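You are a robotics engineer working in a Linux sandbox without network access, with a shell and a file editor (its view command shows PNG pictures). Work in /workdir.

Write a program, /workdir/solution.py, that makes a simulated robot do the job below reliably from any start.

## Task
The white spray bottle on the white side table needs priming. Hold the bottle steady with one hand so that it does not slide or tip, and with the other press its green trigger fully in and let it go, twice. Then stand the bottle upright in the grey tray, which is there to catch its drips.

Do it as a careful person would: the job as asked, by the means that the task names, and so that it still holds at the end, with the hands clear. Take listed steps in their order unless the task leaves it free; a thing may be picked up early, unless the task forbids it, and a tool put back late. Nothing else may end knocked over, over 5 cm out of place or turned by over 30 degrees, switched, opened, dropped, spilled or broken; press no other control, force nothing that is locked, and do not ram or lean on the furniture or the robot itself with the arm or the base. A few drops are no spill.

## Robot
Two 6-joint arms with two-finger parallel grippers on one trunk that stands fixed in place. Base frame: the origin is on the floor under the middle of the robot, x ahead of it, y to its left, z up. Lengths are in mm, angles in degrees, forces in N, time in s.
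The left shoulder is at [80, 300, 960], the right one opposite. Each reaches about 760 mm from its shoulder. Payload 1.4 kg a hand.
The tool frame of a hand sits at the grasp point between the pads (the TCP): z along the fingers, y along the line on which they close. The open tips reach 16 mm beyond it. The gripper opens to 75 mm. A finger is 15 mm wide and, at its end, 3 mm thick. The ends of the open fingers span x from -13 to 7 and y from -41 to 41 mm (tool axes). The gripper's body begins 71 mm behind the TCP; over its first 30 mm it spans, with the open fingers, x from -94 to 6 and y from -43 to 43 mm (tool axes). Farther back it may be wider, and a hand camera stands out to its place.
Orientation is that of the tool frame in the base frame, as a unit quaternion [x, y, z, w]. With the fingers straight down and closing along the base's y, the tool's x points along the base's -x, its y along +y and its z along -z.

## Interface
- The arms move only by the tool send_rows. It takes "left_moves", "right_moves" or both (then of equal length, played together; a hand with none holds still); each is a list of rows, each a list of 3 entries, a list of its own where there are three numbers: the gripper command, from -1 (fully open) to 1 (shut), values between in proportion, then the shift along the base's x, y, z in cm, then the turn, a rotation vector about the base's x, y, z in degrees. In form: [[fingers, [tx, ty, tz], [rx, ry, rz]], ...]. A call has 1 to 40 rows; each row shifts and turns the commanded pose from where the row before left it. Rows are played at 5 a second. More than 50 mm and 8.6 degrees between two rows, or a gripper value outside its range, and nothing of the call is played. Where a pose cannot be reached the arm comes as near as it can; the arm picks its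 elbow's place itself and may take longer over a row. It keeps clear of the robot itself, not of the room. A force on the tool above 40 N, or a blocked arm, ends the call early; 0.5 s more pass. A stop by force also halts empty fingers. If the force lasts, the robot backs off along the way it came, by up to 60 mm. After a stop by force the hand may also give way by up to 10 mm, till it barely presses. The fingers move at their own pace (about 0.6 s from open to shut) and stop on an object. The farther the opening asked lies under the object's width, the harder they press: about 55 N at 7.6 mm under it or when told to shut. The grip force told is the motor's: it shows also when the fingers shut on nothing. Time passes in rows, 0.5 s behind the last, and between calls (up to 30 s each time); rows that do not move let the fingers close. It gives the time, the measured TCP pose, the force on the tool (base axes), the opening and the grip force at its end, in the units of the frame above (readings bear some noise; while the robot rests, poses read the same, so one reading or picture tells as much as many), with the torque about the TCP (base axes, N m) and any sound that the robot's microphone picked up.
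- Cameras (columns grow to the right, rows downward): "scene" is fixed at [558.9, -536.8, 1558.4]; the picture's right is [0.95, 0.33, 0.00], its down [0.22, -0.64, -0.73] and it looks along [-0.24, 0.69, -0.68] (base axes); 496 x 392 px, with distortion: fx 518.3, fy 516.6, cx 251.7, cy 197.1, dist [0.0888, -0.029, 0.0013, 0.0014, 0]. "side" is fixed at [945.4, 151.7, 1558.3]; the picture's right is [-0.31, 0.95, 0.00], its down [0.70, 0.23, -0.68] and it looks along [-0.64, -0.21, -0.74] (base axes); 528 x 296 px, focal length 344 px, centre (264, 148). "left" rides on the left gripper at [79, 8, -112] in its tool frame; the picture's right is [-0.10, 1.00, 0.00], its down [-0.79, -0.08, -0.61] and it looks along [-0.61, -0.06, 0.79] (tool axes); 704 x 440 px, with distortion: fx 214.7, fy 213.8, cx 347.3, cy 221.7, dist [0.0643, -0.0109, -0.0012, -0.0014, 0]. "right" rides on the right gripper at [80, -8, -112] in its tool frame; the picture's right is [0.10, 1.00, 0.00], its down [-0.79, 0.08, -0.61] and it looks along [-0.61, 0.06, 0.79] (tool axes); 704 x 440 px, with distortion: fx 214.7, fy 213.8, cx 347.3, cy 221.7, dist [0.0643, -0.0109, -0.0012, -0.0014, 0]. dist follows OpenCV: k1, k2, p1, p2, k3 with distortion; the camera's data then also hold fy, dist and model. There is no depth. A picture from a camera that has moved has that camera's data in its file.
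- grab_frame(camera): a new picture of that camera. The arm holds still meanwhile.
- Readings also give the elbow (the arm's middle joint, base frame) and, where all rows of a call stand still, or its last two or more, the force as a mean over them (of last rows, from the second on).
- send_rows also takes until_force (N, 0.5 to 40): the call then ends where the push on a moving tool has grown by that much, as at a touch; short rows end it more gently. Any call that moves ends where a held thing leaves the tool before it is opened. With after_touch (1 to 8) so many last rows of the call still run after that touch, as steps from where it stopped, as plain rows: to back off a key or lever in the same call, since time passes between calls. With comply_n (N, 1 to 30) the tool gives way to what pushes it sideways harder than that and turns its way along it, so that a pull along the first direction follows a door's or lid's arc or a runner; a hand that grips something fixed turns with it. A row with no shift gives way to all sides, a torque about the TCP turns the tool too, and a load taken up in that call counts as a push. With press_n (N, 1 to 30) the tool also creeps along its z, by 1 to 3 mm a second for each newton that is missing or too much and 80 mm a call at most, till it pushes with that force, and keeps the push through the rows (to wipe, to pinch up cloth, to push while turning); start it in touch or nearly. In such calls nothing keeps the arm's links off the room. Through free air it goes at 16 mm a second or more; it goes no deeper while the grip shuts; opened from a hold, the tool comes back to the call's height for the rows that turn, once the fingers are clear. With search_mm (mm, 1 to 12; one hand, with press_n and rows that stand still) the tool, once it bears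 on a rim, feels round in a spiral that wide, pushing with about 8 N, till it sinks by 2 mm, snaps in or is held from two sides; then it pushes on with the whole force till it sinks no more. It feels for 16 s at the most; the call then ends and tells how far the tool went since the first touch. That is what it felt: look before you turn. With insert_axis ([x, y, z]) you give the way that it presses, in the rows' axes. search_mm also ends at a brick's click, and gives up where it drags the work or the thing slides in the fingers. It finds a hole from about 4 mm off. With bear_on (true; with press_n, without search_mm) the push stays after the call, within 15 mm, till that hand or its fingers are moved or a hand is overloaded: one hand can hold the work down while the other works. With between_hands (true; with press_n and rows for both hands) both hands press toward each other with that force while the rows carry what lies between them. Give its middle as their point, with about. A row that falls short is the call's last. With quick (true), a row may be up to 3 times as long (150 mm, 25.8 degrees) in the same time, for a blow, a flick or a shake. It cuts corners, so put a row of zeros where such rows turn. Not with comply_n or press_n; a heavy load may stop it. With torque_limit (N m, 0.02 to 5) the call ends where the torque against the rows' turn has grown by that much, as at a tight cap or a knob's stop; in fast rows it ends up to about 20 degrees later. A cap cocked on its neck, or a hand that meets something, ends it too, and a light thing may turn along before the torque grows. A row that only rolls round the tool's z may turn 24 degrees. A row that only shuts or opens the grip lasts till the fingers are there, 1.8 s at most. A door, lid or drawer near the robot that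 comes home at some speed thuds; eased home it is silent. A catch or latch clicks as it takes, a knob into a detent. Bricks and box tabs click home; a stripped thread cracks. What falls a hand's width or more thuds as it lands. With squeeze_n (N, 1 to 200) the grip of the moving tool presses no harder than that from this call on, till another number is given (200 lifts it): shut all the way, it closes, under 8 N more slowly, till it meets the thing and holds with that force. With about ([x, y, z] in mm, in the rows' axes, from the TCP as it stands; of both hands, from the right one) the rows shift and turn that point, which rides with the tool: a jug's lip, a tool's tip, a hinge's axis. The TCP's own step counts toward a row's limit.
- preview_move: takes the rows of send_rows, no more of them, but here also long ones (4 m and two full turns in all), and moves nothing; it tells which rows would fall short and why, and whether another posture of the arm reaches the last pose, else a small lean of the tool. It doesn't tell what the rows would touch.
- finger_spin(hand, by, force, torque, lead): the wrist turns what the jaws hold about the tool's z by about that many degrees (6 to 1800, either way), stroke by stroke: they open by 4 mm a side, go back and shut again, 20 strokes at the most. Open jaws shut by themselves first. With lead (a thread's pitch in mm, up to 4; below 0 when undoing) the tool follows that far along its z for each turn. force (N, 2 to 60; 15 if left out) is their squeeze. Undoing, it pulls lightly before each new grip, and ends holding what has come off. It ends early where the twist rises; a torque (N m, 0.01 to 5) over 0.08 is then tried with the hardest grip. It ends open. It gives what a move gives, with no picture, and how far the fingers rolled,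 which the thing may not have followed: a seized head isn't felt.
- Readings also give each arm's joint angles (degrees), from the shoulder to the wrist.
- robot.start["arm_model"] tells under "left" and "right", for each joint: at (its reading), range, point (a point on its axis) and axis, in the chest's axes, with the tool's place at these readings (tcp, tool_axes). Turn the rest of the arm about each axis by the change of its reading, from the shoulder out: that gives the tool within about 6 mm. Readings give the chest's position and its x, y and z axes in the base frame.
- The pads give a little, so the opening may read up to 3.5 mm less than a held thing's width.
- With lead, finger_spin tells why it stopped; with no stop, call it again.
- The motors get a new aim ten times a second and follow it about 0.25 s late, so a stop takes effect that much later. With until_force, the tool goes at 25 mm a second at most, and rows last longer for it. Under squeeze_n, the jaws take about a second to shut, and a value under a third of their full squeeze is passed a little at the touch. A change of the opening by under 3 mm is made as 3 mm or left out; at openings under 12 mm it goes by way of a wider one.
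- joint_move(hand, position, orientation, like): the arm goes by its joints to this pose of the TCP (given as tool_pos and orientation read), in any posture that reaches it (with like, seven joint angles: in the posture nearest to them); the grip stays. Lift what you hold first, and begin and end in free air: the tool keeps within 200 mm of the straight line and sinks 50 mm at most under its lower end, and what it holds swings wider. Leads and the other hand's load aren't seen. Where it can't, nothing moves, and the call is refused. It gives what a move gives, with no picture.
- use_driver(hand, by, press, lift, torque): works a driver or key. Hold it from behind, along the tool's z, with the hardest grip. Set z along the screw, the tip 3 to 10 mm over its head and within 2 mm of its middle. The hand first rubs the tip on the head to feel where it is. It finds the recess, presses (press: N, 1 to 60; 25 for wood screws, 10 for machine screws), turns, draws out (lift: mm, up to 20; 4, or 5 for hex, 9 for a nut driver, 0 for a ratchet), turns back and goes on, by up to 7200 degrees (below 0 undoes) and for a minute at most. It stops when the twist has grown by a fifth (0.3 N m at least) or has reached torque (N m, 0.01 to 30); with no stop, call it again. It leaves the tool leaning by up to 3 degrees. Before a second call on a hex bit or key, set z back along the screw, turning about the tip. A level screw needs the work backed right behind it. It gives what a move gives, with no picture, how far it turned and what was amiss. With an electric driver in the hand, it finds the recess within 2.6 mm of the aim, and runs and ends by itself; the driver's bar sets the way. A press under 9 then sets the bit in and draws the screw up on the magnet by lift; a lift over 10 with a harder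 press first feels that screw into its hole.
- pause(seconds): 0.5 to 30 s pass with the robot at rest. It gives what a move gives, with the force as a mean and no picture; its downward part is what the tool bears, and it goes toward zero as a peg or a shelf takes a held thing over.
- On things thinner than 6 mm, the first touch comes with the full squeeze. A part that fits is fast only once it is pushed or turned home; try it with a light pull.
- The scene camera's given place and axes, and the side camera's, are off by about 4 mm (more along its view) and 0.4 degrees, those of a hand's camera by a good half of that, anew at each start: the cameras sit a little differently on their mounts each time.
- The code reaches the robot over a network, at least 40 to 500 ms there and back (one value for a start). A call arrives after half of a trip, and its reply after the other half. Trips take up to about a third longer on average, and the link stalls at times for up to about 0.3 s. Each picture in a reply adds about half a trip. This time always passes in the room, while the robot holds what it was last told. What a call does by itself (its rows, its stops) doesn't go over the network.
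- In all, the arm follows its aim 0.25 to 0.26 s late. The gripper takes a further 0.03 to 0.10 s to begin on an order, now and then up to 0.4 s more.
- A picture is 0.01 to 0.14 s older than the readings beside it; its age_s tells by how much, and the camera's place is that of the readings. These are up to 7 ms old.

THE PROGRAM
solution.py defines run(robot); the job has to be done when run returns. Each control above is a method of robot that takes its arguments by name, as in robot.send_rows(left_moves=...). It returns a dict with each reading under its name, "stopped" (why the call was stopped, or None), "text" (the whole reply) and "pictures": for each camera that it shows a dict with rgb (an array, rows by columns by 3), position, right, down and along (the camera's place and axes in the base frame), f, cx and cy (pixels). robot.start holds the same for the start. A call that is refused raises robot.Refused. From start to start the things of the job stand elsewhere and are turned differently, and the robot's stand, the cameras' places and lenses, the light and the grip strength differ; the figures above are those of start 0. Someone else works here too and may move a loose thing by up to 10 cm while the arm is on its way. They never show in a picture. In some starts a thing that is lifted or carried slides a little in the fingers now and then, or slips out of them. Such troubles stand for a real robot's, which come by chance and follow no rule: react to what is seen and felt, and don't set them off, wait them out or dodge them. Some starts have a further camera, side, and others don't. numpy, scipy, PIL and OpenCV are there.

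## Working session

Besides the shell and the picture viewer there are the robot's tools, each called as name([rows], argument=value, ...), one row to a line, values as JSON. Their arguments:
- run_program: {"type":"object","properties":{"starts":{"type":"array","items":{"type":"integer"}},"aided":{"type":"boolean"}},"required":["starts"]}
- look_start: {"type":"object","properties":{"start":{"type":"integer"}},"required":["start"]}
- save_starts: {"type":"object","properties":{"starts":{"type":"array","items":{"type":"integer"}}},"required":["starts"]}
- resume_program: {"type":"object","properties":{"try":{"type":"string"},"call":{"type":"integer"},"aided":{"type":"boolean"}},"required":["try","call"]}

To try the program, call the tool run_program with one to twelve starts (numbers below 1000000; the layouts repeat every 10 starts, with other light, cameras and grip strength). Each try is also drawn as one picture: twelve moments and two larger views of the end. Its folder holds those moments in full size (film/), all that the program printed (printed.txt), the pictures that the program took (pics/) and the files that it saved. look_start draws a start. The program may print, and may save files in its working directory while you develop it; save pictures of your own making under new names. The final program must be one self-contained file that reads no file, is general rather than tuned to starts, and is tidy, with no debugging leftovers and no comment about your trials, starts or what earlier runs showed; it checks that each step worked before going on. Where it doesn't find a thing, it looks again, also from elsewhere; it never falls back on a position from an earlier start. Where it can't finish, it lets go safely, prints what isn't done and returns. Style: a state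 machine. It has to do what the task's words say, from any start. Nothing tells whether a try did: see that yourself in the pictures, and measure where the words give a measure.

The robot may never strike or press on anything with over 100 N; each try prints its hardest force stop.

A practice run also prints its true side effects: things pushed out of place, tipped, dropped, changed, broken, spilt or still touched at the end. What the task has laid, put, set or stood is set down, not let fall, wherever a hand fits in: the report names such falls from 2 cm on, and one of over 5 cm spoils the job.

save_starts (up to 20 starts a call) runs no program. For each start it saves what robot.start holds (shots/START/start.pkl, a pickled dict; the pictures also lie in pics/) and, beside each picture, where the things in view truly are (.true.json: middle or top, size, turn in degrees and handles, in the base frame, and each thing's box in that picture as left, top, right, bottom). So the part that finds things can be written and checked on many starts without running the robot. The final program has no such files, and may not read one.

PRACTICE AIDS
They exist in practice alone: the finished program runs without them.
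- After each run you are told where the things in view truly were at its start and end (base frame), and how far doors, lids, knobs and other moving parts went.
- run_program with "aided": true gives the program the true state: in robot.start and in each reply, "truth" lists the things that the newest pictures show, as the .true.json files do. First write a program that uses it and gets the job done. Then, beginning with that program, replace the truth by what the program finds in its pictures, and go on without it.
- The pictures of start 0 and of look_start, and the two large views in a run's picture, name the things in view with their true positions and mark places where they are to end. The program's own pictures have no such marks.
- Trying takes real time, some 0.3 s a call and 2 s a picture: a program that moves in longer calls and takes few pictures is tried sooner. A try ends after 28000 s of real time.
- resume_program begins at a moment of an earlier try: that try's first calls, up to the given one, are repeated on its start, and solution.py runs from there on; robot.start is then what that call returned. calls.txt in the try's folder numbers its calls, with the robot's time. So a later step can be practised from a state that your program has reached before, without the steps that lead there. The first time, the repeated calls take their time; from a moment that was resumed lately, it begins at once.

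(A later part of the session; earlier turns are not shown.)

run_program(starts=[0,2,3], aided=true)

```text
start 0: the program ran to its end; ended at 232 s after 133 calls; force stops 0; side effects: spray tipped; spray on the floor; spray was dropped, not set down; picture: runs/015_start0/film.png
truly, at the start (base frame, mm): spray bottle middle [418.0, -116.0, 955.0], turned -151.0 degrees; spray bottle trigger middle [450.0, -98.0, 1045.0], turned to -0.0 degrees (shut 0.0, open 20.0); housing tray top [575.0, 103.0, 823.0], turned -50.0 degrees; rubber stamp middle [621.0, 240.0, 859.0], turned -90.0 degrees; housing tray middle [575.0, 103.0, 834.0], turned -50.0 degrees; workpiece pallet middle [582.0, 590.0, 823.0], turned -90.0 degrees
truly, at the end (base frame, mm): housing tray top [575.0, 103.0, 823.0], turned -50.0 degrees; rubber stamp middle [621.0, 240.0, 859.0], turned -90.0 degrees; housing tray middle [575.0, 103.0, 834.0], turned -50.0 degrees
truly, parts that move: spray bottle trigger turns from 0 (shut) to 20 (open) degrees: -0 at the start, -0 to 20 on the way, -0 at the end
30 t0.0 | true [ 416.  -116.2  820. ] 30 t0 | l [ 1.4 -0.   1.1] [-0.  -0.1 -0.3] w31.7 f55.0
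LIFT: the left arm stopped (stopped (left hand): the held thing left the tool; the commanded pose is now the measured one)
#92 153s recover B [ 411.1 -117.5  819.7] 30 t0.0 | true [ 480. -303.  538.] -63 t173 | l [-81.7   5.9  -4.3] [-1.1 -9.3  4.6] w0.0 f39.2
#97 167s withdraw B [ 411.1 -117.5  819.7] 30 t0.0 | true [ 517.1 -291.  -108. ] -155 t91
SURVEY: the left hand has no free way
#101 167s recover B [ 411.1 -117.5  819.7] 30 t0.0 | true [ 517.1 -291.  -108. ] -155 t91
#101 167s withdraw B [ 411.1 -117.5  819.7] 30 t0.0 | true [ 517.1 -291.  -108. ] -155 t91
SURVEY: the left hand has no free way
#105 167s recover B [ 411.1 -117.5  819.7] 30 t0.0 | true [ 517.1 -291.  -108. ] -155 t91
#105 167s withdraw B [ 411.1 -117.5  819.7] 30 t0.0 | true [ 517.1 -291.  -108. ] -155 t91
SURVEY: the left hand has no free way
#109 167s recover B [ 411.1 -117.5  819.7] 30 t0.0 | true [ 517.1 -291.  -108. ] -155 t91
#109 167s withdraw B [ 411.1 -117.5  819.7] 30 t0.0 | true [ 517.1 -291.  -108. ] -155 t91
SURVEY: the left hand has no free way
#113 167s recover B [ 411.1 -117.5  819.7] 30 t0.0 | true [ 517.1 -291.  -108. ] -155 t91
#113 167s withdraw B [ 411.1 -117.5  819.7] 30 t0.0 | true [ 517.1 -291.  -108. ] -155 t91
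SURVEY: the left hand has no free way
#117 167s recover B [ 411.1 -117.5  819.7] 30 t0.0 | true [ 517.1 -291.  -108. ] -155 t91
#117 167s withdraw B [ 411.1 -117.5  819.7] 30 t0.0 | true [ 517.1 -291.  -108. ] -155 t91
SURVEY: the left hand has no free way
#121 167s recover B [ 411.1 -117.5  819.7] 30 t0.0 | true [ 517.1 -291.  -108. ] -155 t91
#121 167s withdraw B [ 411.1 -117.5  819.7] 30 t0.0 | true [ 517.1 -291.  -108. ] -155 t91
SURVEY: the left hand has no free way
#125 167s recover B [ 411.1 -117.5  819.7] 30 t0.0 | true [ 517.1 -291.  -108. ] -155 t91
#125 167s withdraw B [ 411.1 -117.5  819.7] 30 t0.0 | true [ 517.1 -291.  -108. ] -155 t91
SURVEY: the left hand has no free way
#129 167s recover B [ 411.1 -117.5  819.7] 30 t0.0 | true [ 517.1 -291.  -108. ] -155 t91
#129 167s withdraw B [ 411.1 -117.5  819.7] 30 t0.0 | true [ 517.1 -291.  -108. ] -155 t91
SURVEY: the left hand has no free way
#133 167s withdraw B [ 411.1 -117.5  819.7] 30 t0.0 | true [ 517.1 -291.  -108. ] -155 t91
#133 167s give_up B [ 411.1 -117.5  819.7] 30 t0.0 | true [ 517.1 -291.  -108. ] -155 t91
Not done: the bottle isn't seen standing in the tray
cpu 84 pictures 68 setbacks 10

start 2: the program ran to its end; ended at 327 s after 227 calls; force stops 0; side effects: none; picture: runs/015_start2/film.png
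truly, at the start (base frame, mm): spray bottle middle [541.0, -108.0, 955.0], turned -169.0 degrees; spray bottle trigger middle [577.0, -100.0, 1045.0], turned to -0.0 degrees (shut 0.0, open 20.0); housing tray top [692.0, 35.0, 823.0], turned 34.0 degrees; rubber stamp middle [718.0, 204.0, 859.0], turned -90.0 degrees; housing tray middle [692.0, 35.0, 834.0], turned 34.0 degrees; workpiece pallet middle [632.0, 640.0, 823.0], turned -90.0 degrees
truly, at the end (base frame, mm): spray bottle middle [696.0, 36.0, 958.0], turned -145.0 degrees; spray bottle trigger middle [726.0, 57.0, 1048.0], turned to -0.0 degrees (shut 0.0, open 20.0); housing tray top [692.0, 35.0, 823.0], turned 34.0 degrees
truly, parts that move: spray bottle trigger turns from 0 (shut) to 20 (open) degrees: -0 at the start, -0 to 20 on the way, -0 at the end
 -0.2  0.3] w31.7 f51.0
#181 232s   watch tray [693.9  37.5] 34 F[2.7, 2.6, -1.5] B [694.   37.2 824.5] 35 t1.8 | true [691.1  32.7 824. ] 35 t2 | r [ 2.2 -1.1  6. ] [ 7.2 -0.3  0.4] w31.7 f50.7
#181 232s lower B [694.   37.2 824.5] 35 t1.8 | true [691.1  32.7 824. ] 35 t2 | r [ 2.2 -1.1  6. ] [ 7.2 -0.3  0.4] w31.7 f50.7
#186 250s withdraw B [694.   37.2 824.5] 35 t1.8 | true [694.1  34.7 823. ] 35 t0
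SURVEY: the left hand has no free way
#191 255s recover B [694.   34.8 820.1] 35 t0.0 | true [694.1  34.7 823. ] 35 t0
#191 255s withdraw B [694.   34.8 820.1] 35 t0.0 | true [694.1  34.7 823. ] 35 t0
SURVEY: the left hand has no free way
#195 255s recover B [693.7  34.7 820.1] 35 t0.0 | true [694.1  34.7 823. ] 35 t0
#195 255s withdraw B [693.7  34.7 820.1] 35 t0.0 | true [694.1  34.7 823. ] 35 t0
SURVEY: the left hand has no free way
#199 255s recover B [693.6  34.6 820. ] 35 t0.0 | true [694.1  34.7 823. ] 35 t0
#199 255s withdraw B [693.6  34.6 820. ] 35 t0.0 | true [694.1  34.7 823. ] 35 t0
SURVEY: the left hand has no free way
#203 255s recover B [693.4  34.6 820.1] 35 t0.0 | true [694.1  34.7 823. ] 35 t0
#203 255s withdraw B [693.4  34.6 820.1] 35 t0.0 | true [694.1  34.7 823. ] 35 t0
SURVEY: the left hand has no free way
#207 255s recover B [693.3  34.6 820.1] 35 t0.0 | true [694.1  34.7 823. ] 35 t0
#207 255s withdraw B [693.3  34.6 820.1] 35 t0.0 | true [694.1  34.7 823. ] 35 t0
SURVEY: the left hand has no free way
#211 255s recover B [693.3  34.8 820. ] 35 t0.0 | true [694.1  34.7 823. ] 35 t0
#211 255s withdraw B [693.3  34.8 820. ] 35 t0.0 | true [694.1  34.7 823. ] 35 t0
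SURVEY: the left hand has no free way
#215 255s recover B [693.2  34.8 820. ] 35 t0.0 | true [694.1  34.7 823. ] 35 t0
#215 255s withdraw B [693.2  34.8 820. ] 35 t0.0 | true [694.1  34.7 823. ] 35 t0
SURVEY: the left hand has no free way
#219 255s recover B [693.2  34.8 820. ] 35 t0.0 | true [694.1  34.7 823. ] 35 t0
#219 255s withdraw B [693.2  34.8 820. ] 35 t0.0 | true [694.1  34.7 823. ] 35 t0
SURVEY: the left hand has no free way
#223 255s recover B [693.2  34.9 820. ] 35 t0.0 | true [694.1  34.7 823. ] 35 t0
#223 255s withdraw B [693.2  34.9 820. ] 35 t0.0 | true [694.1  34.7 823. ] 35 t0
SURVEY: the left hand has no free way
#227 255s withdraw B [693.   34.8 820. ] 35 t0.0 | true [694.1  34.7 823. ] 35 t0
#227 255s give_up B [693.   34.8 820. ] 35 t0.0 | true [694.1  34.7 823. ] 35 t0
Not done: the bottle isn't seen standing in the tray
cpu 97 pictures 88 setbacks 10

start 3: the program ran to its end; ended at 343 s after 240 calls; force stops 0; side effects: none; picture: runs/015_start3/film.png
truly, at the start (base frame, mm): spray bottle middle [478.0, 0.0, 955.0], turned 54.0 degrees; spray bottle trigger middle [456.0, -30.0, 1045.0], turned to -0.0 degrees (shut 0.0, open 20.0); housing tray top [711.0, 109.0, 823.0], turned -31.0 degrees; rubber stamp middle [718.0, 337.0, 859.0], turned -90.0 degrees; housing tray middle [711.0, 109.0, 834.0], turned -31.0 degrees; workpiece pallet middle [632.0, 640.0, 823.0], turned -90.0 degrees
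truly, at the end (base frame, mm): spray bottle middle [711.0, 107.0, 958.0], turned 130.0 degrees; spray bottle trigger middle [735.0, 79.0, 1048.0], turned to -0.0 degrees (shut 0.0, open 20.0); housing tray top [711.0, 109.0, 823.0], turned -31.0 degrees
truly, parts that move: spray bottle trigger turns from 0 (shut) to 20 (open) degrees: -0 at the start, -0 to 20 on the way, -0 at the end
-49 t0 | l [ 1.9  0.2 -2. ] [ 1.  -0.1  0. ] w30.2 f56.2
#195 243s lower B [711.4 110.4 818.6] -48 t0.1 | true [710.5 108.7 823. ] -49 t0 | l [ 1.9  0.2 -2. ] [ 1.  -0.1  0. ] w30.2 f56.2
#200 262s withdraw B [711.4 110.4 818.6] -48 t0.1 | true [709.5 108.8 823. ] -50 t0
#204 262s survey B [710.3 109.6 819.9] -49 t0.0 | true [709.5 108.8 823. ] -50 t0
PLAN: no way to carry the bottle is within reach
#204 262s recover B [710.3 109.6 819.9] -49 t0.0 | true [709.5 108.8 823. ] -50 t0
#204 262s withdraw B [710.3 109.6 819.9] -49 t0.0 | true [709.5 108.8 823. ] -50 t0
SURVEY: the left hand has no free way
#208 262s recover B [709.9 109.5 819.9] -49 t0.0 | true [709.5 108.8 823. ] -50 t0
#208 262s withdraw B [709.9 109.5 819.9] -49 t0.0 | true [709.5 108.8 823. ] -50 t0
SURVEY: the left hand has no free way
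#212 262s recover B [709.7 109.5 819.9] -49 t0.0 | true [709.5 108.8 823. ] -50 t0
#212 262s withdraw B [709.7 109.5 819.9] -49 t0.0 | true [709.5 108.8 823. ] -50 t0
SURVEY: the left hand has no free way
#216 262s recover B [709.4 109.5 819.9] -49 t0.0 | true [709.5 108.8 823. ] -50 t0
#216 262s withdraw B [709.4 109.5 819.9] -49 t0.0 | true [709.5 108.8 823. ] -50 t0
SURVEY: the left hand has no free way
#220 262s recover B [709.2 109.5 819.9] -49 t0.0 | true [709.5 108.8 823. ] -50 t0
#220 262s withdraw B [709.2 109.5 819.9] -49 t0.0 | true [709.5 108.8 823. ] -50 t0
SURVEY: the left hand has no free way
#224 262s recover B [708.9 109.4 819.9] -49 t0.0 | true [709.5 108.8 823. ] -50 t0
#224 262s withdraw B [708.9 109.4 819.9] -49 t0.0 | true [709.5 108.8 823. ] -50 t0
SURVEY: the left hand has no free way
#228 262s recover B [708.7 109.4 819.9] -49 t0.0 | true [709.5 108.8 823. ] -50 t0
#228 262s withdraw B [708.7 109.4 819.9] -49 t0.0 | true [709.5 108.8 823. ] -50 t0
SURVEY: the left hand has no free way
#232 262s recover B [708.5 109.5 819.9] -49 t0.0 | true [709.5 108.8 823. ] -50 t0
#232 262s withdraw B [708.5 109.5 819.9] -49 t0.0 | true [709.5 108.8 823. ] -50 t0
SURVEY: the left hand has no free way
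#236 262s recover B [708.4 109.5 819.9] -49 t0.0 | true [709.5 108.8 823. ] -50 t0
#236 262s withdraw B [708.4 109.5 819.9] -49 t0.0 | true [709.5 108.8 823. ] -50 t0
SURVEY: the left hand has no free way
#240 262s withdraw B [708.1 109.3 819.9] -49 t0.0 | true [709.5 108.8 823. ] -50 t0
#240 262s give_up B [708.1 109.3 819.9] -49 t0.0 | true [709.5 108.8 823. ] -50 t0
Not done: the bottle isn't seen standing in the tray
cpu 105 pictures 92 setbacks 10
```

```bash
cd /workdir && for s in 0 2 3; do echo == $s; grep -v "sight\|angle" runs/015_start$s/printed.txt | cut -c1-200 | awk '/SURVEY: the left/{n++} n<1' | tail -n +3; done; sed -n '88,98p' runs/015_start0/calls.txt
```

```text
== 0
#26 46s hold B [ 412.5 -116.8  819.9] 29 t0.0 | true [ 416.  -116.1  820. ] 29 t0 | r [ 2.4 -0.4  0.9] [-0.   0.6  0.1] w23.9 f54.5
#38 66s reach_trigger B [ 412.  -117.3  820.1] 29 t0.1 | true [ 416.  -117.1  820. ] 29 t0 | r [ 2.3 -0.4  1.6] [-0.1  0.6  0.1] w23.9 f55.1 | l [0.  1.  0.8] [-0.2  0.3 -0.2] w74.9 f0.2
#40 68s press B [ 412.  -117.3  820.1] 29 t0.1 | true [ 416.  -117.1  820. ] 29 t0 trig 20.0 | r [ 2.3 -0.6  1.6] [-0.1  0.6  0.1] w23.9 f55.2 | l [ 0.7 -3.5  1.3] [ 0.7  0.3 -0.8] w51.7 f55.0
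#45 73s let_go B [ 412.  -117.3  820.1] 29 t0.1 | true [ 416.  -117.1  820. ] 29 t0 | r [ 2.4 -0.3  1.6] [-0.2  0.6 -0.1] w23.9 f55.1 | l [-0.6  0.5  1.3] [ 0.1 -0.2  0.3] w74.9 f0.0
#47 76s press B [ 412.  -117.3  820.1] 29 t0.1 | true [ 416.  -117.1  820. ] 29 t0 trig 20.0 | r [ 2.3 -0.3  1.6] [-0.2  0.6 -0.1] w23.9 f54.3 | l [ 0.6 -3.6  2.1] [ 0.4 -0.1 -0.4] w52.0 f54.4
#54 83s let_go B [ 412.1 -117.2  820.1] 29 t0.1 | true [ 416.  -116.2  820. ] 30 t0 | r [2.5 0.  1.4] [-0.3  0.6 -0.2] w23.9 f54.5 | l [ 3.5 -3.5  0.6] [1.1 0.3 0.2] w74.9 f0.1
#64 113s withdraw B [ 412.1 -117.2  820.1] 29 t0.1 | true [ 416.  -116.2  820. ] 30 t0
#68 113s survey B [ 411.3 -116.9  819.7] 30 t0.0 | true [ 416.  -116.2  820. ] 30 t0
   plan left az-100/p10/w30 (array([571.5, 102. , 823. ]), 114) tray [571.5 102. ] 130 stamp [614. 232. 820.]
#84 145s pick B [ 411.1 -117.5  819.7] 30 t0.0 | true [ 416.  -116.2  820. ] 30 t0 | l [ 1.4 -0.   1.1] [-0.  -0.1 -0.3] w31.7 f55.0
LIFT: the left arm stopped (stopped (left hand): the held thing left the tool; the commanded pose is now the measured one)
#92 153s recover B [ 411.1 -117.5  819.7] 30 t0.0 | true [ 480. -303.  538.] -63 t173 | l [-81.7   5.9  -4.3] [-1.1 -9.3  4.6] w0.0 f39.2
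#97 167s withdraw B [ 411.1 -117.5  819.7] 30 t0.0 | true [ 517.1 -291.  -108. ] -155 t91
== 2
#20 39s hold B [ 538.3 -108.1  820. ] 11 t0.0 | true [ 538.7 -108.4  820. ] 11 t0 | r [-1.7  0.  -1.1] [-0.2  0.4  0.7] w55.8 f51.0
#41 66s reach_trigger B [ 538.1 -108.3  819.9] 11 t0.0 | true [ 539.7 -108.4  820. ] 11 t0 | r [-2.   0.1 -0.7] [-0.1  0.5  0.8] w55.8 f51.6 | l [-0.2  0.9  0.3] [-0.   0.2  0.2] w75.0 f0.1
#43 68s press B [ 538.1 -108.3  819.9] 11 t0.0 | true [ 539.7 -107.4  820. ] 11 t0 trig 20.0 | r [-2.2  0.  -0.6] [0.  0.6 0.7] w55.8 f51.1 | l [ 1.3 -3.9  0.7] [ 0.8  0.5 -1.1] w51.0 f50.9
#47 72s let_go B [ 538.2 -108.2  819.9] 11 t0.0 | true [ 539.7 -108.4  820. ] 11 t0 | r [-2.1  0.  -0.6] [0.1 0.6 0.7] w55.8 f50.8 | l [-0.4 -0.5  0.8] [0.4 0.2 0.2] w75.0 f0.0
#49 75s press B [ 538.2 -108.2  819.9] 11 t0.0 | true [ 539.8 -107.5  820. ] 12 t0 trig 20.0 | r [-2.2  0.2 -0.5] [-0.2  0.6  0.6] w55.8 f51.0 | l [ 0.8 -5.8  1.8] [ 1.4  0.3 -0.6] w51.1 f51.3
#56 81s let_go B [ 538.2 -108.2  819.9] 11 t0.0 | true [ 539.8 -107.5  820. ] 12 t0 | r [-2.1  0.1 -0.4] [-0.2  0.6  0.7] w55.8 f51.3 | l [-3.  -0.3 -0.4] [0.7 0.2 0.2] w75.0 f0.0
#66 112s withdraw B [ 538.2 -108.2  819.9] 11 t0.0 | true [ 539.8 -107.5  820. ] 12 t0
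#70 112s survey B [ 539.3 -108.6  819.8] 12 t0.0 | true [ 539.8 -107.5  820. ] 12 t0
   plan right az0/p-0/w30 (array([692.6,  34.3, 822.8]), 34) tray [692.6  34.3] 34 stamp [718. 200. 820.]
#86 149s pick B [ 539.1 -107.3  819.8] 11 t0.0 | true [ 539.8 -107.5  820. ] 12 t0 | r [1.5 0.3 0.3] [1.8 0.4 0.2] w32.6 f50.7
#96 158s   bring [ 539.1 -107.5  862. ] B [ 534.8 -108.3  856.5] 12 t1.1 | true [ 535.8 -106.5  851. ] 12 t2 | r [1.5 0.3 0.3] [1.8 0.4 0.2] w32.6 f51.2
#100 158s   watch tray [693.3  36.8] 34 F[0.3, 1.0, -11.3] B [ 530.9 -106.3  850.7] 13 t2.1 | true [ 535.8 -106.5  851. ] 12 t2 | r [-4.3 -0.1  0.3] [ 2.6 -0.5 -0.4] w32.6 f51.2
#102 163s   bring [ 539.1 -107.5  862. ] B [ 538.9 -107.   863. ] 12 t0.1 | true [ 539.7 -108.4  864. ] 11 t0 | r [-4.3 -0.1  0.3] [ 2.6 -0.5 -0.4] w32.6 f50.7
#102 163s lift B [ 538.9 -107.   863. ] 12 t0.1 | true [ 539.7 -108.4  864. ] 11 t0 | r [-4.3 -0.1  0.3] [ 2.6 -0.5 -0.4] w32.6 f50.7
#146 205s   bring [692.6  34.3 862. ] B [693.3  34.9 861.8] 34 t0.2 | true [688.3  33.5 858. ] 41 t2 | r [-4.3 -0.1  0.3] [ 2.6 -0.5 -0.4] w32.2 f50.9
#146 205s carry B [693.3  34.9 861.8] 34 t0.2 | true [688.3  33.5 858. ] 41 t2 | r [-4.3 -0.1  0.3] [ 2.6 -0.5 -0.4] w32.2 f50.9
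#150 205s   watch tray [693.3  36.8] 34 F[-3.7, -2.1, -8.8] B [684.2  36.1 858.9] 40 t1.7 | true [688.3  33.5 858. ] 41 t2 | r [ 2.9 -0.4  0.6] [ 6.4 -0.2  0.3] w32.2 f50.9
#154 212s   bring [692.6  34.3 862. ] B [692.4  34.8 861.6] 33 t0.1 | true [695.1  30.7 860. ] 34 t1 | r [ 2.9 -0.4  0.6] [ 6.4 -0.2  0.3] w32.2 f51.0
#158 212s   watch tray [693.6  36.3] 34 F[-7.9, -5.1, -8.6] B [694.9  31.2 861. ] 34 t0.5 | true [695.1  30.7 860. ] 34 t1 | r [ 2.2 -0.3  1.8] [ 6.4 -0.2  0.3] w32.2 f51.0
#158 212s take_aim B [694.9  31.2 861. ] 34 t0.5 | true [695.1  30.7 860. ] 34 t1 | r [ 2.2 -0.3  1.8] [ 6.4 -0.2  0.3] w32.2 f51.0
#163 219s   bring [693.   33.8 850.8] B [693.6  34.8 849. ] 34 t0.2 | true [691.1  31.7 849. ] 35 t1 | r [ 2.2 -0.3  1.8] [ 6.4 -0.2  0.3] w31.7 f51.3
#167 223s   bring [693.   33.8 834.8] B [692.5  33.  835.7] 34 t0.2 | true [690.1  31.7 836. ] 35 t1 | r [ 2.2 -0.3  1.8] [ 6.4 -0.2  0.3] w31.7 f50.6
#171 226s   bring [693.   33.8 819.8] B [695.6  37.1 823.9] 34 t0.9 | true [691.1  32.7 824. ] 35 t2 | r [ 2.2 -0.3  1.8] [ 6.4 -0.2  0.3] w31.7 f51.0
#181 232s   watch tray [693.9  37.5] 34 F[2.7, 2.6, -1.5] B [694.   37.2 824.5] 35 t1.8 | true [691.1  32.7 824. ] 35 t2 | r [ 2.2 -1.1  6. ] [ 7.2 -0.3  0.4] w31.7 f50.7
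#181 232s lower B [694.   37.2 824.5] 35 t1.8 | true [691.1  32.7 824. ] 35 t2 | r [ 2.2 -1.1  6. ] [ 7.2 -0.3  0.4] w31.7 f50.7
#186 250s withdraw B [694.   37.2 824.5] 35 t1.8 | true [694.1  34.7 823. ] 35 t0
== 3
#28 43s hold B [477.7   3.1 820. ] -126 t0.0 | true [479.4   1.9 820. ] -126 t0 | r [-0.5  0.2  0.2] [-0.   0.1  0.1] w23.9 f55.9
#45 69s reach_trigger B [482.4   1.7 820. ] -128 t0.0 | true [479.4   1.9 820. ] -126 t0 | r [ 0.4  4.  -1.5] [-1.6  0.1 -0.8] w23.9 f56.4 | l [ 3.3 -0.2  0.3] [ 0.1  0.4 -0.2] w74.9 f0.1
#47 71s press B [482.4   1.7 820. ] -128 t0.0 | true [478.4   1.9 820. ] -126 t0 trig 20.0 | r [ 0.6  4.5 -1.6] [-1.7  0.2 -0.9] w23.9 f55.6 | l [ 3.2  4.7 -0.1] [-0.7  0.5  0.8] w51.5 f55.9
#54 78s let_go B [482.5   1.8 820. ] -128 t0.0 | true [479.4   1.9 820. ] -126 t0 | r [ 0.3  3.8 -1.3] [-1.4  0.  -0.7] w23.9 f55.9 | l [ 2.1 -3.8  0.5] [ 0.6  0.7 -0. ] w74.6 f0.2
#56 81s press B [482.5   1.8 820. ] -128 t0.0 | true [479.4   2.9 820. ] -126 t0 trig 20.0 | r [ 0.4  4.3 -1.4] [-1.7  0.1 -0.9] w23.9 f55.6 | l [2.2 1.8 0.1] [-0.5  0.7  0.6] w51.7 f56.0
#61 86s let_go B [482.5   1.8 820. ] -128 t0.0 | true [480.4   2.8 820. ] -127 t0 | r [-0.3  3.6 -0.7] [-1.4  0.  -0.6] w23.9 f56.3 | l [ 1.1 -2.1 -0.4] [-0.5 -0.2 -0.6] w74.6 f0.0
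#71 115s withdraw B [482.5   1.8 820. ] -128 t0.0 | true [479.4   2.8 820. ] -127 t0
#75 115s survey B [479.2   3.6 819.9] -126 t0.0 | true [479.4   2.8 820. ] -127 t0
   plan left az70/p-0/w30 (array([709.6, 109.4, 823. ]), -47) tray [709.6 109.4] 149 stamp [718. 336. 820.]
#89 145s pick B [479.3   3.4 819.9] -126 t0.0 | true [480.4   2.9 820. ] -126 t0 | l [ 0.4  0.6 -0.1] [ 0.2  0.3 -0.2] w30.4 f55.7
#99 155s   bring [479.3   3.4 862. ] B [479.2   3.7 860.1] -126 t0.3 | true [479.4   1.9 856. ] -126 t1 | l [ 0.4  0.6 -0.1] [ 0.2  0.3 -0.2] w30.4 f55.9
#103 155s   watch tray [709.9 109.5] 149 F[0.6, 0.3, -11.7] B [477.8   2.7 856.3] -126 t0.8 | true [479.4   1.9 856. ] -126 t1 | l [ 1.7  0.5 -1.9] [1.3 0.4 0. ] w30.4 f55.9
#104 159s   bring [479.3   3.4 862. ] B [478.1   3.5 860.9] -126 t0.3 | true [477.4   0.8 861. ] -127 t1 | l [ 1.7  0.5 -1.9] [1.3 0.4 0. ] w30.4 f56.7
#104 159s lift B [478.1   3.5 860.9] -126 t0.3 | true [477.4   0.8 861. ] -127 t1 | l [ 1.7  0.5 -1.9] [1.3 0.4 0. ] w30.4 f56.7
#156 211s   bring [709.6 109.3 862. ] B [709.8 108.5 861.7] -47 t0.1 | true [713.5 114.7 863. ] -48 t1 | l [ 1.7  0.5 -1.9] [1.3 0.4 0. ] w30.2 f56.4
#156 211s carry B [709.8 108.5 861.7] -47 t0.1 | true [713.5 114.7 863. ] -48 t1 | l [ 1.7  0.5 -1.9] [1.3 0.4 0. ] w30.2 f56.4
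#160 211s   watch tray [709.9 109.8] 149 F[2.4, -0.5, -5.3] B [707.8 115.2 862.6] -47 t1.2 | true [713.5 114.7 863. ] -48 t1 | l [ 1.7  0.2 -1.8] [ 1.   0.  -0.1] w30.2 f56.4
#161 215s   bring [709.6 109.7 862. ] B [708.2 109.5 860.4] -47 t0.6 | true [713.5 110.7 860. ] -48 t0 | l [ 1.7  0.2 -1.8] [ 1.   0.  -0.1] w30.2 f55.9
#165 215s   watch tray [710.6 110.6] 148 F[12.9, -5.3, -5.2] B [709.5 111.8 856.3] -48 t0.6 | true [713.5 110.7 860. ] -48 t0 | l [-1.2 -0.5 -2.6] [ 0.7 -0.2 -0.3] w30.2 f55.9
#169 222s   bring [710.3 110.5 862. ] B [708.6 109.4 857.4] -48 t0.6 | true [712.5 108.7 860. ] -49 t0 | l [-1.2 -0.5 -2.6] [ 0.7 -0.2 -0.3] w30.2 f56.0
#173 222s   watch tray [710.7 110.6] 148 F[-1.9, 0.9, -11.0] B [710.1 109.7 860.6] -47 t0.4 | true [712.5 108.7 860. ] -49 t0 | l [ 1.8  0.1 -2.1] [0.8 0.  0. ] w30.2 f56.0
#173 222s take_aim B [710.1 109.7 860.6] -47 t0.4 | true [712.5 108.7 860. ] -49 t0 | l [ 1.8  0.1 -2.1] [0.8 0.  0. ] w30.2 f56.0
#177 229s   bring [710.4 110.4 850.9] B [709.6 110.  848.5] -48 t0.1 | true [711.5 107.7 848. ] -49 t0 | l [ 1.8  0.1 -2.1] [0.8 0.  0. ] w30.2 f55.8
#181 233s   bring [710.4 110.4 834.9] B [712.4 108.8 843.6] -48 t1.0 | true [711.5 107.7 845. ] -49 t1 | l [ 1.8  0.1 -2.1] [0.8 0.  0. ] w30.2 f56.0
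#186 238s   bring [710.4 110.4 819.9] B [710.4 110.9 827.2] -48 t0.3 | true [710.5 108.7 828. ] -49 t1 | l [ 1.8  0.1 -2.1] [0.8 0.  0. ] w30.2 f56.2
#195 243s   watch tray [709.8 108.5] 149 F[-0.3, -0.3, -2.0] B [711.4 110.4 818.6] -48 t0.1 | true [710.5 108.7 823. ] -49 t0 | l [ 1.9  0.2 -2. ] [ 1.  -0.1  0. ] w30.2 f56.2
#195 243s lower B [711.4 110.4 818.6] -48 t0.1 | true [710.5 108.7 823. ] -49 t0 | l [ 1.9  0.2 -2. ] [ 1.  -0.1  0. ] w30.2 f56.2
#200 262s withdraw B [711.4 110.4 818.6] -48 t0.1 | true [709.5 108.8 823. ] -50 t0
#204 262s survey B [710.3 109.6 819.9] -49 t0.0 | true [709.5 108.8 823. ] -50 t0
PLAN: no way to carry the bottle is within reach
#204 262s recover B [710.3 109.6 819.9] -49 t0.0 | true [709.5 108.8 823. ] -50 t0
#204 262s withdraw B [710.3 109.6 819.9] -49 t0.0 | true [709.5 108.8 823. ] -50 t0
88 149.1 s joint_move
89 150.0 s joint_move
90 151.0 s joint_move
91 152.0 s joint_move
92 152.9 s joint_move
93 155.1 s send_rows
94 156.8 s send_rows
95 158.4 s send_rows
96 159.9 s send_rows
97 166.7 s send_rows
98 167.0 s grab_frame
```

View /workdir/runs/015_start0/film.png

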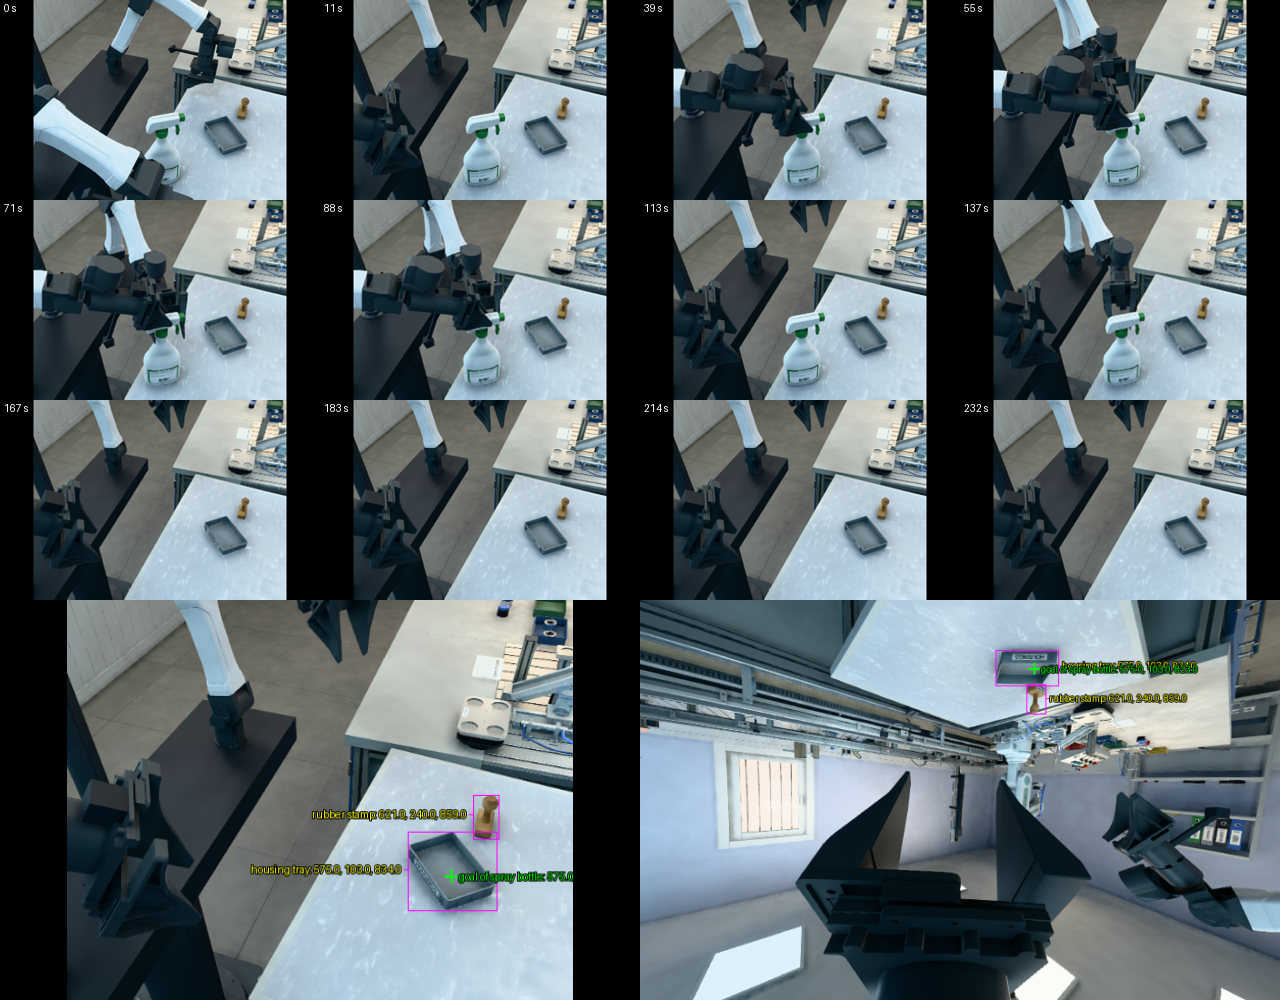

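```bash
cd /workdir; ls; ls src dev; wc -l src/*; cat dev/mk.sh; cat src/_head.py src/a_geom.py src/b_arm.py src/c_shapes.py
```

```text
dev
k0.py
m2.py
mont.py
pics
runs
shots
solution.py
src
start0
summ.py
dev:
base.py
cam.py
e2.py
e3.py
e4.py
e5.py
e6.py
e7.py
exp_common.py
f1.py
f2.py
f3.py
f4.py
fingerfit.py
fingerfit2.py
g1.py
g2.py
kin.py
mk.sh
mkx.sh
mv.py
p1.py
p2.py
probe.py
r1.py
shape.json
shapefit.py
t1.py
t2.py
t3.py
v1.py
v2.py
v3.py
v4.py
v5.py

src:
_head.py
a_geom.py
b_arm.py
c_shapes.py
d_vision.py
e_find.py
f_rig.py
g_plan.py
h_job.py
   12 src/_head.py
   74 src/a_geom.py
   65 src/b_arm.py
  137 src/c_shapes.py
  243 src/d_vision.py
  191 src/e_find.py
  145 src/f_rig.py
  189 src/g_plan.py
  373 src/h_job.py
 1429 total
#!/bin/bash
# usage: dev/mk.sh [verbose level] ; without argument: the final program
cd /workdir; python - "$@" <<'PY'
import glob,sys
parts=[open(f).read().strip('\n') for f in ['src/_head.py']+sorted(glob.glob('src/[a-z]_*.py'))]
s=parts[0]+'\n\n'+'\n\n\n'.join(parts[1:])+'\n'
if len(sys.argv)>1: s+=f'\nVERBOSE={sys.argv[1]}\n'+open('dev/probe.py').read()
open('solution.py','w').write(s)
PY
python -c "import solution" && wc -l solution.py
"""Prime the spray bottle and stand it in the tray."""
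import contextlib
import copy
import enum
import functools
import itertools

import cv2
import numpy as np
from scipy.spatial import ConvexHull, cKDTree
from scipy.spatial.transform import Rotation

# ---------------------------------------------------------------- geometry

UP = np.array([0.0, 0.0, 1.0])
norm = np.linalg.norm


def rot(vector):
    """Rotation matrix of a rotation vector in degrees."""
    return cv2.Rodrigues(np.radians(np.asarray(vector, float)))[0]


def rotvec(R):
    return np.degrees(Rotation.from_matrix(R).as_rotvec())


def rx(angle):
    return rot([angle, 0, 0])


def ry(angle):
    return rot([0, angle, 0])


def rz(angle):
    return rot([0, 0, angle])


def pose(R=None, p=(0, 0, 0)):
    T = np.eye(4)
    if R is not None:
        T[:3, :3] = R
    T[:3, 3] = p
    return T


def inv(T):
    return pose(T[:3, :3].T, -T[:3, :3].T @ T[:3, 3])


def apply(T, points):
    return np.asarray(points, float) @ T[:3, :3].T + T[:3, 3]


def shifted(T, by):
    return pose(T[:3, :3], T[:3, 3] + by)


def twist(x, pivot):
    """The rigid motion that shifts by x[:3] and turns by x[3:] about pivot."""
    R = rot(x[3:])
    return pose(R, pivot + x[:3] - R @ pivot)


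def wrap(angle, period=360.0):
    return (angle + period / 2) % period - period / 2


def yaw_of(T):
    return np.degrees(np.arctan2(T[1, 0], T[0, 0]))


def tilt_of(T):
    return np.degrees(np.arccos(np.clip(T[2, 2], -1, 1)))


def aim(azimuth, pitch, roll=0.0):
    """Tool orientation: fingers toward azimuth, pitch below level, camera underneath."""
    return rz(azimuth) @ ry(90 + pitch) @ rz(roll)


def box(xs, ys, zs):
    return np.array(list(itertools.product(xs, ys, zs)), float)


# ---------------------------------------------------------------- the arms

HANDS = ("left", "right")
ARM_BASE = {"left": np.array([60.0, 300.0, 960.0]), "right": np.array([60.0, -300.0, 960.0])}
SHOULDER, UPPER_ARM, FOREARM = (20, 0, 0), (0, 0, 264), (-60, 0, 245)
WRIST, WRIST_TO_TCP = (0, 0, 74), (44, 0, 166.3)
JOINT_LOW = np.array([-148.0, -88.0, 24.0, -88.0, -88.0, -118.0])
JOINT_HIGH = np.array([148.0, 118.0, 175.0, 88.0, 88.0, 118.0])
FULL_OPENING = 75.0


def other(hand):
    return HANDS[1 - HANDS.index(hand)]


def link_frames(hand, q):
    """Frames of the upper arm, forearm, wrist link and tool at joint angles q."""
    upper = pose(rz(q[0]), ARM_BASE[hand]) @ pose(ry(q[1]), SHOULDER)
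    fore = upper @ pose(ry(q[2]), UPPER_ARM)
    wrist = fore @ pose(ry(q[3]), FOREARM)
    return upper, fore, wrist, wrist @ pose(rx(q[4]) @ rz(q[5]), WRIST) @ pose(p=WRIST_TO_TCP)


def joints_for(hand, T):
    """Elbow-up joint angles for a tool pose, or None where it is out of reach."""
    w = apply(T, -np.array(WRIST_TO_TCP)) - ARM_BASE[hand]
    swing = np.degrees(np.arctan2(w[1], w[0]))
    M = rz(-swing) @ T[:3, :3]
    lean = (np.arctan2(M[0, 2], M[2, 2]) + 1) % (2 * np.pi) - 1
    out = np.hypot(w[0], w[1]) - SHOULDER[0] - WRIST[2] * np.sin(lean)
    up = w[2] - WRIST[2] * np.cos(lean)
    a, b = norm(UPPER_ARM), norm(FOREARM)
    cosine = (out ** 2 + up ** 2 - a ** 2 - b ** 2) / (2 * a * b)
    if abs(cosine) >= 1:
        return None
    bend = np.arccos(cosine)
    shoulder = np.arctan2(out, up) - np.arctan2(b * np.sin(bend), a + b * np.cos(bend))
    elbow = bend - np.arctan2(FOREARM[0], FOREARM[2])
    return np.r_[swing, np.degrees([shoulder, elbow, lean - shoulder - elbow,
                                    np.arcsin(np.clip(-M[1, 2], -1, 1)),
                                    np.arctan2(M[1, 0], M[1, 1])])]


def joint_room(hand, *poses):
    """Degrees left to the nearest joint limit over these tool poses; below 0 is out of reach."""
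    room = np.inf
    for T in poses:
        q = joints_for(hand, T)
        if q is None:
            return -90.0
        room = min(room, (q - JOINT_LOW).min(), (JOINT_HIGH - q).min())
    return room


def read_tool(readings, hand):
    return pose(Rotation.from_quat(readings[hand + "_orientation"]).as_matrix(),
                readings[hand + "_tool_pos"])


def read_joints(readings, hand):
    q = np.delete(np.array(readings[hand + "_joint angles"], float), 2) - [0, 0, 0, 0, 90, 0]
    side = 1 if hand == "left" else -1
    return q * [-side, 1, 1, 1, -side, -side]


# ---------------------------------------------------------------- shapes

WHITE, GREEN, DARK = 1, 2, 3
TABLE_TOP = 820.0

# The bottle's frame: origin under its middle, x toward the nozzle, z up.
# Sections of its body: height, half length, half width, squareness.
BOTTLE_SECTIONS = [(0, 47, 24, 2.6), (6, 52.5, 28, 2.6), (100, 53, 29, 2.6), (114, 49.6, 27.1, 2.6),
                   (129, 42, 22.9, 2.5), (145, 33.5, 20.4, 2.4), (161, 24.9, 20.8, 2.2),
                   (180, 15.3, 15.3, 2), (190.5, 13.7, 13.7, 2), (210, 13.7, 13.7, 2)]
# Collar and stem: radius, bottom, top.
BOTTLE_ROUNDS = [(16.2, 210, 228.3), (10.9, 228.3, 240)]
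# Flat parts: colour, half width, outline in x and z.
BOTTLE_SLABS = [
    (WHITE, 11.3, [(-16.9, 238.2), (43.7, 248.5), (43.7, 269.5), (-19.8, 269.5), (-31.4, 262.4)]),
    (WHITE, 11.3, [(-16.9, 238.2), (-31.4, 262.4), (-39.5, 232.4), (-33.7, 227.7)]),
    (GREEN, 7.2, [(43.7, 254), (57.5, 254), (57.5, 268.7), (43.7, 268.7)])]
TRIGGER_SLABS = [(GREEN, 6.1, [(31.1, 247), (40.1, 248), (46.5, 222.7), (39.6, 222.7)]),
                 (GREEN, 6.1, [(38.5, 203), (43.7, 203), (46.5, 222.7), (39.6, 222.7)])]
TRIGGER_PIVOT, TRIGGER_TRAVEL = np.array([35.5, 0.0, 248.0]), 20.0
# Labels: side, half length, top.
BOTTLE_LABELS = [(1, 49, 101.4), (-1, 45.2, 88.5)]
TRAY_OUTSIDE, TRAY_INSIDE, TRAY_HEIGHT, TRAY_FLOOR = (67.5, 47.5), (63.5, 43.5), 28.0, 3.0
# Sections of a finger in the tool frame: z, x from, x to, thickness.
FINGER_SECTIONS = [(16, -3.2, 7, 1.5), (0, -19.3, 7, 3.5), (-14, -27.8, 7, 5.6), (-40, -44.7, 7, 15.9),
                   (-57, -93, 7, 22), (-70, -93, 7, 22)]


def oval(z, a, b, squareness=2.0, count=32):
    t = np.linspace(0, 2 * np.pi, count, endpoint=False)
    r = (abs(np.cos(t)) ** squareness + abs(np.sin(t)) ** squareness) ** (-1 / squareness)
    return np.stack([a * r * np.cos(t), b * r * np.sin(t), np.full(count, float(z))], 1)


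def rod(radius, bottom, top, count=32):
    return np.r_[oval(bottom, radius, radius, count=count), oval(top, radius, radius, count=count)]


def slab(half_width, outline):
    return np.array([(x, y, z) for x, z in outline for y in (-half_width, half_width)], float)


def skin(pieces, spacing):
    """Points spread over the surfaces of convex pieces."""
    points = []
    for corners in pieces:
        for a, b, c in corners[ConvexHull(corners).simplices]:
            n = int(max(norm(b - a), norm(c - b), norm(a - c)) / spacing) + 1
            u, v = np.triu_indices(n + 1)
            points.append(a + np.outer(u / n, b - a) + np.outer(1 - v / n, c - a))
    points = np.concatenate(points)
    return points[np.unique(np.round(points / (0.7 * spacing)), axis=0, return_index=True)[1]]


class Shape:
    """Convex pieces with a colour each, and the borders of green prints on them."""

    def __init__(self, pieces, prints=(), seen_above=-np.inf, share=0.55):
        self.pieces = pieces          # (corners, colour)
        self.prints = prints          # (start, end, surface normal, direction away from the green)
        self.seen_above = seen_above  # the outline below this z isn't used
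        self.share = share            # of the outline that a picture has to confirm

    def skin(self):
        return skin([corners for corners, _ in self.pieces], 3.0)

    def tree(self):
        return cKDTree(self.skin)


def trigger_pose(angle):
    return twist(np.array([0, 0, 0, 0, angle, 0.0]), TRIGGER_PIVOT)


def label_borders():
    _, a, b, n = BOTTLE_SECTIONS[2]
    borders = []
    for side, half, top in BOTTLE_LABELS:
        x = np.linspace(-half, half, 13)
        y = side * b * (1 - abs(x / a) ** n) ** (1 / n)
        rim = np.stack([x, y, np.full(13, top)], 1)
        normals = np.sign(rim) * abs(rim / [a, b, 1]) ** (n - 1) / [a, b, np.inf]
        normals /= norm(normals, axis=1)[:, None]
        borders += [(rim[k], rim[k + 1], (normals[k] + normals[k + 1]) / 2, UP) for k in range(12)]
        borders += [(rim[k], rim[k] * [1, 1, 0], normals[k],
                     np.cross(normals[k], UP) * side * np.sign(x[k])) for k in (0, 12)]
    return borders


@functools.cache
def bottle_shape(trigger=0.0):
    rings = [oval(*section) for section in BOTTLE_SECTIONS]
    pieces = [(np.r_[low, high], WHITE) for low, high in zip(rings, rings[1:])]
    pieces += [(rod(*size), GREEN) for size in BOTTLE_ROUNDS]
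    pieces += [(slab(*size), colour) for colour, *size in BOTTLE_SLABS]
    pieces += [(apply(trigger_pose(trigger), slab(*size)), colour) for colour, *size in TRIGGER_SLABS]
    return Shape(pieces, label_borders(), seen_above=TRAY_HEIGHT + 4)


@functools.cache
def tray_shape():
    middles = box(*[(6 - half, half - 6) for half in TRAY_OUTSIDE], [0])
    corner = np.r_[oval(0.5, 3.7, 3.7, count=12), oval(TRAY_HEIGHT - 0.5, 4.9, 4.9, count=12)]
    return Shape([(np.concatenate([corner + middle for middle in middles]), DARK)], share=0.72)


def finger_pieces(opening):
    return [np.concatenate([box((x0, x1), side * (opening / 2 + np.array([0, thick])), [z])
                            for z, x0, x1, thick in sections])
            for side in (-1, 1) for sections in zip(FINGER_SECTIONS, FINGER_SECTIONS[1:])]


PALM_PIECES = [box((-94, 7), (-43, 43), (-88, -69)),           # slides of the fingers
               box((-94, -70), (-16, 16), (-106, -88)),
               rod(30, -196, -88, 12) + (-44, 0, 0),           # motor
               box((-15, 75), (-13, 13), (-124, -112)),        # camera stalk
               box((72, 101), (-21, 21), (-135, -106))]        # camera
LINK_PIECES = [[box((-42, 42), (-42, 42), (-35, 300))],
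               [box((-98, -20), (-40, 40), (-40, 280)), box((-40, 40), (-45, 45), (-40, 40))],
               [box((-38, 38), (-40, 40), (-35, 45)), box((-105, -30), (-32, 32), (20, 106))]]
PALM_SKIN = skin(PALM_PIECES, 12.0)
LINK_SKINS = [skin(pieces, 24.0) for pieces in LINK_PIECES]


@functools.cache
def hand_skin(opening):
    return np.r_[skin(finger_pieces(opening), 5.0), PALM_SKIN]


def arm_skin(hand, q, opening):
    *links, tool = link_frames(hand, q)
    return np.concatenate([apply(tool, hand_skin(round(opening)))]
                          + [apply(T, points) for T, points in zip(links, LINK_SKINS)])
```

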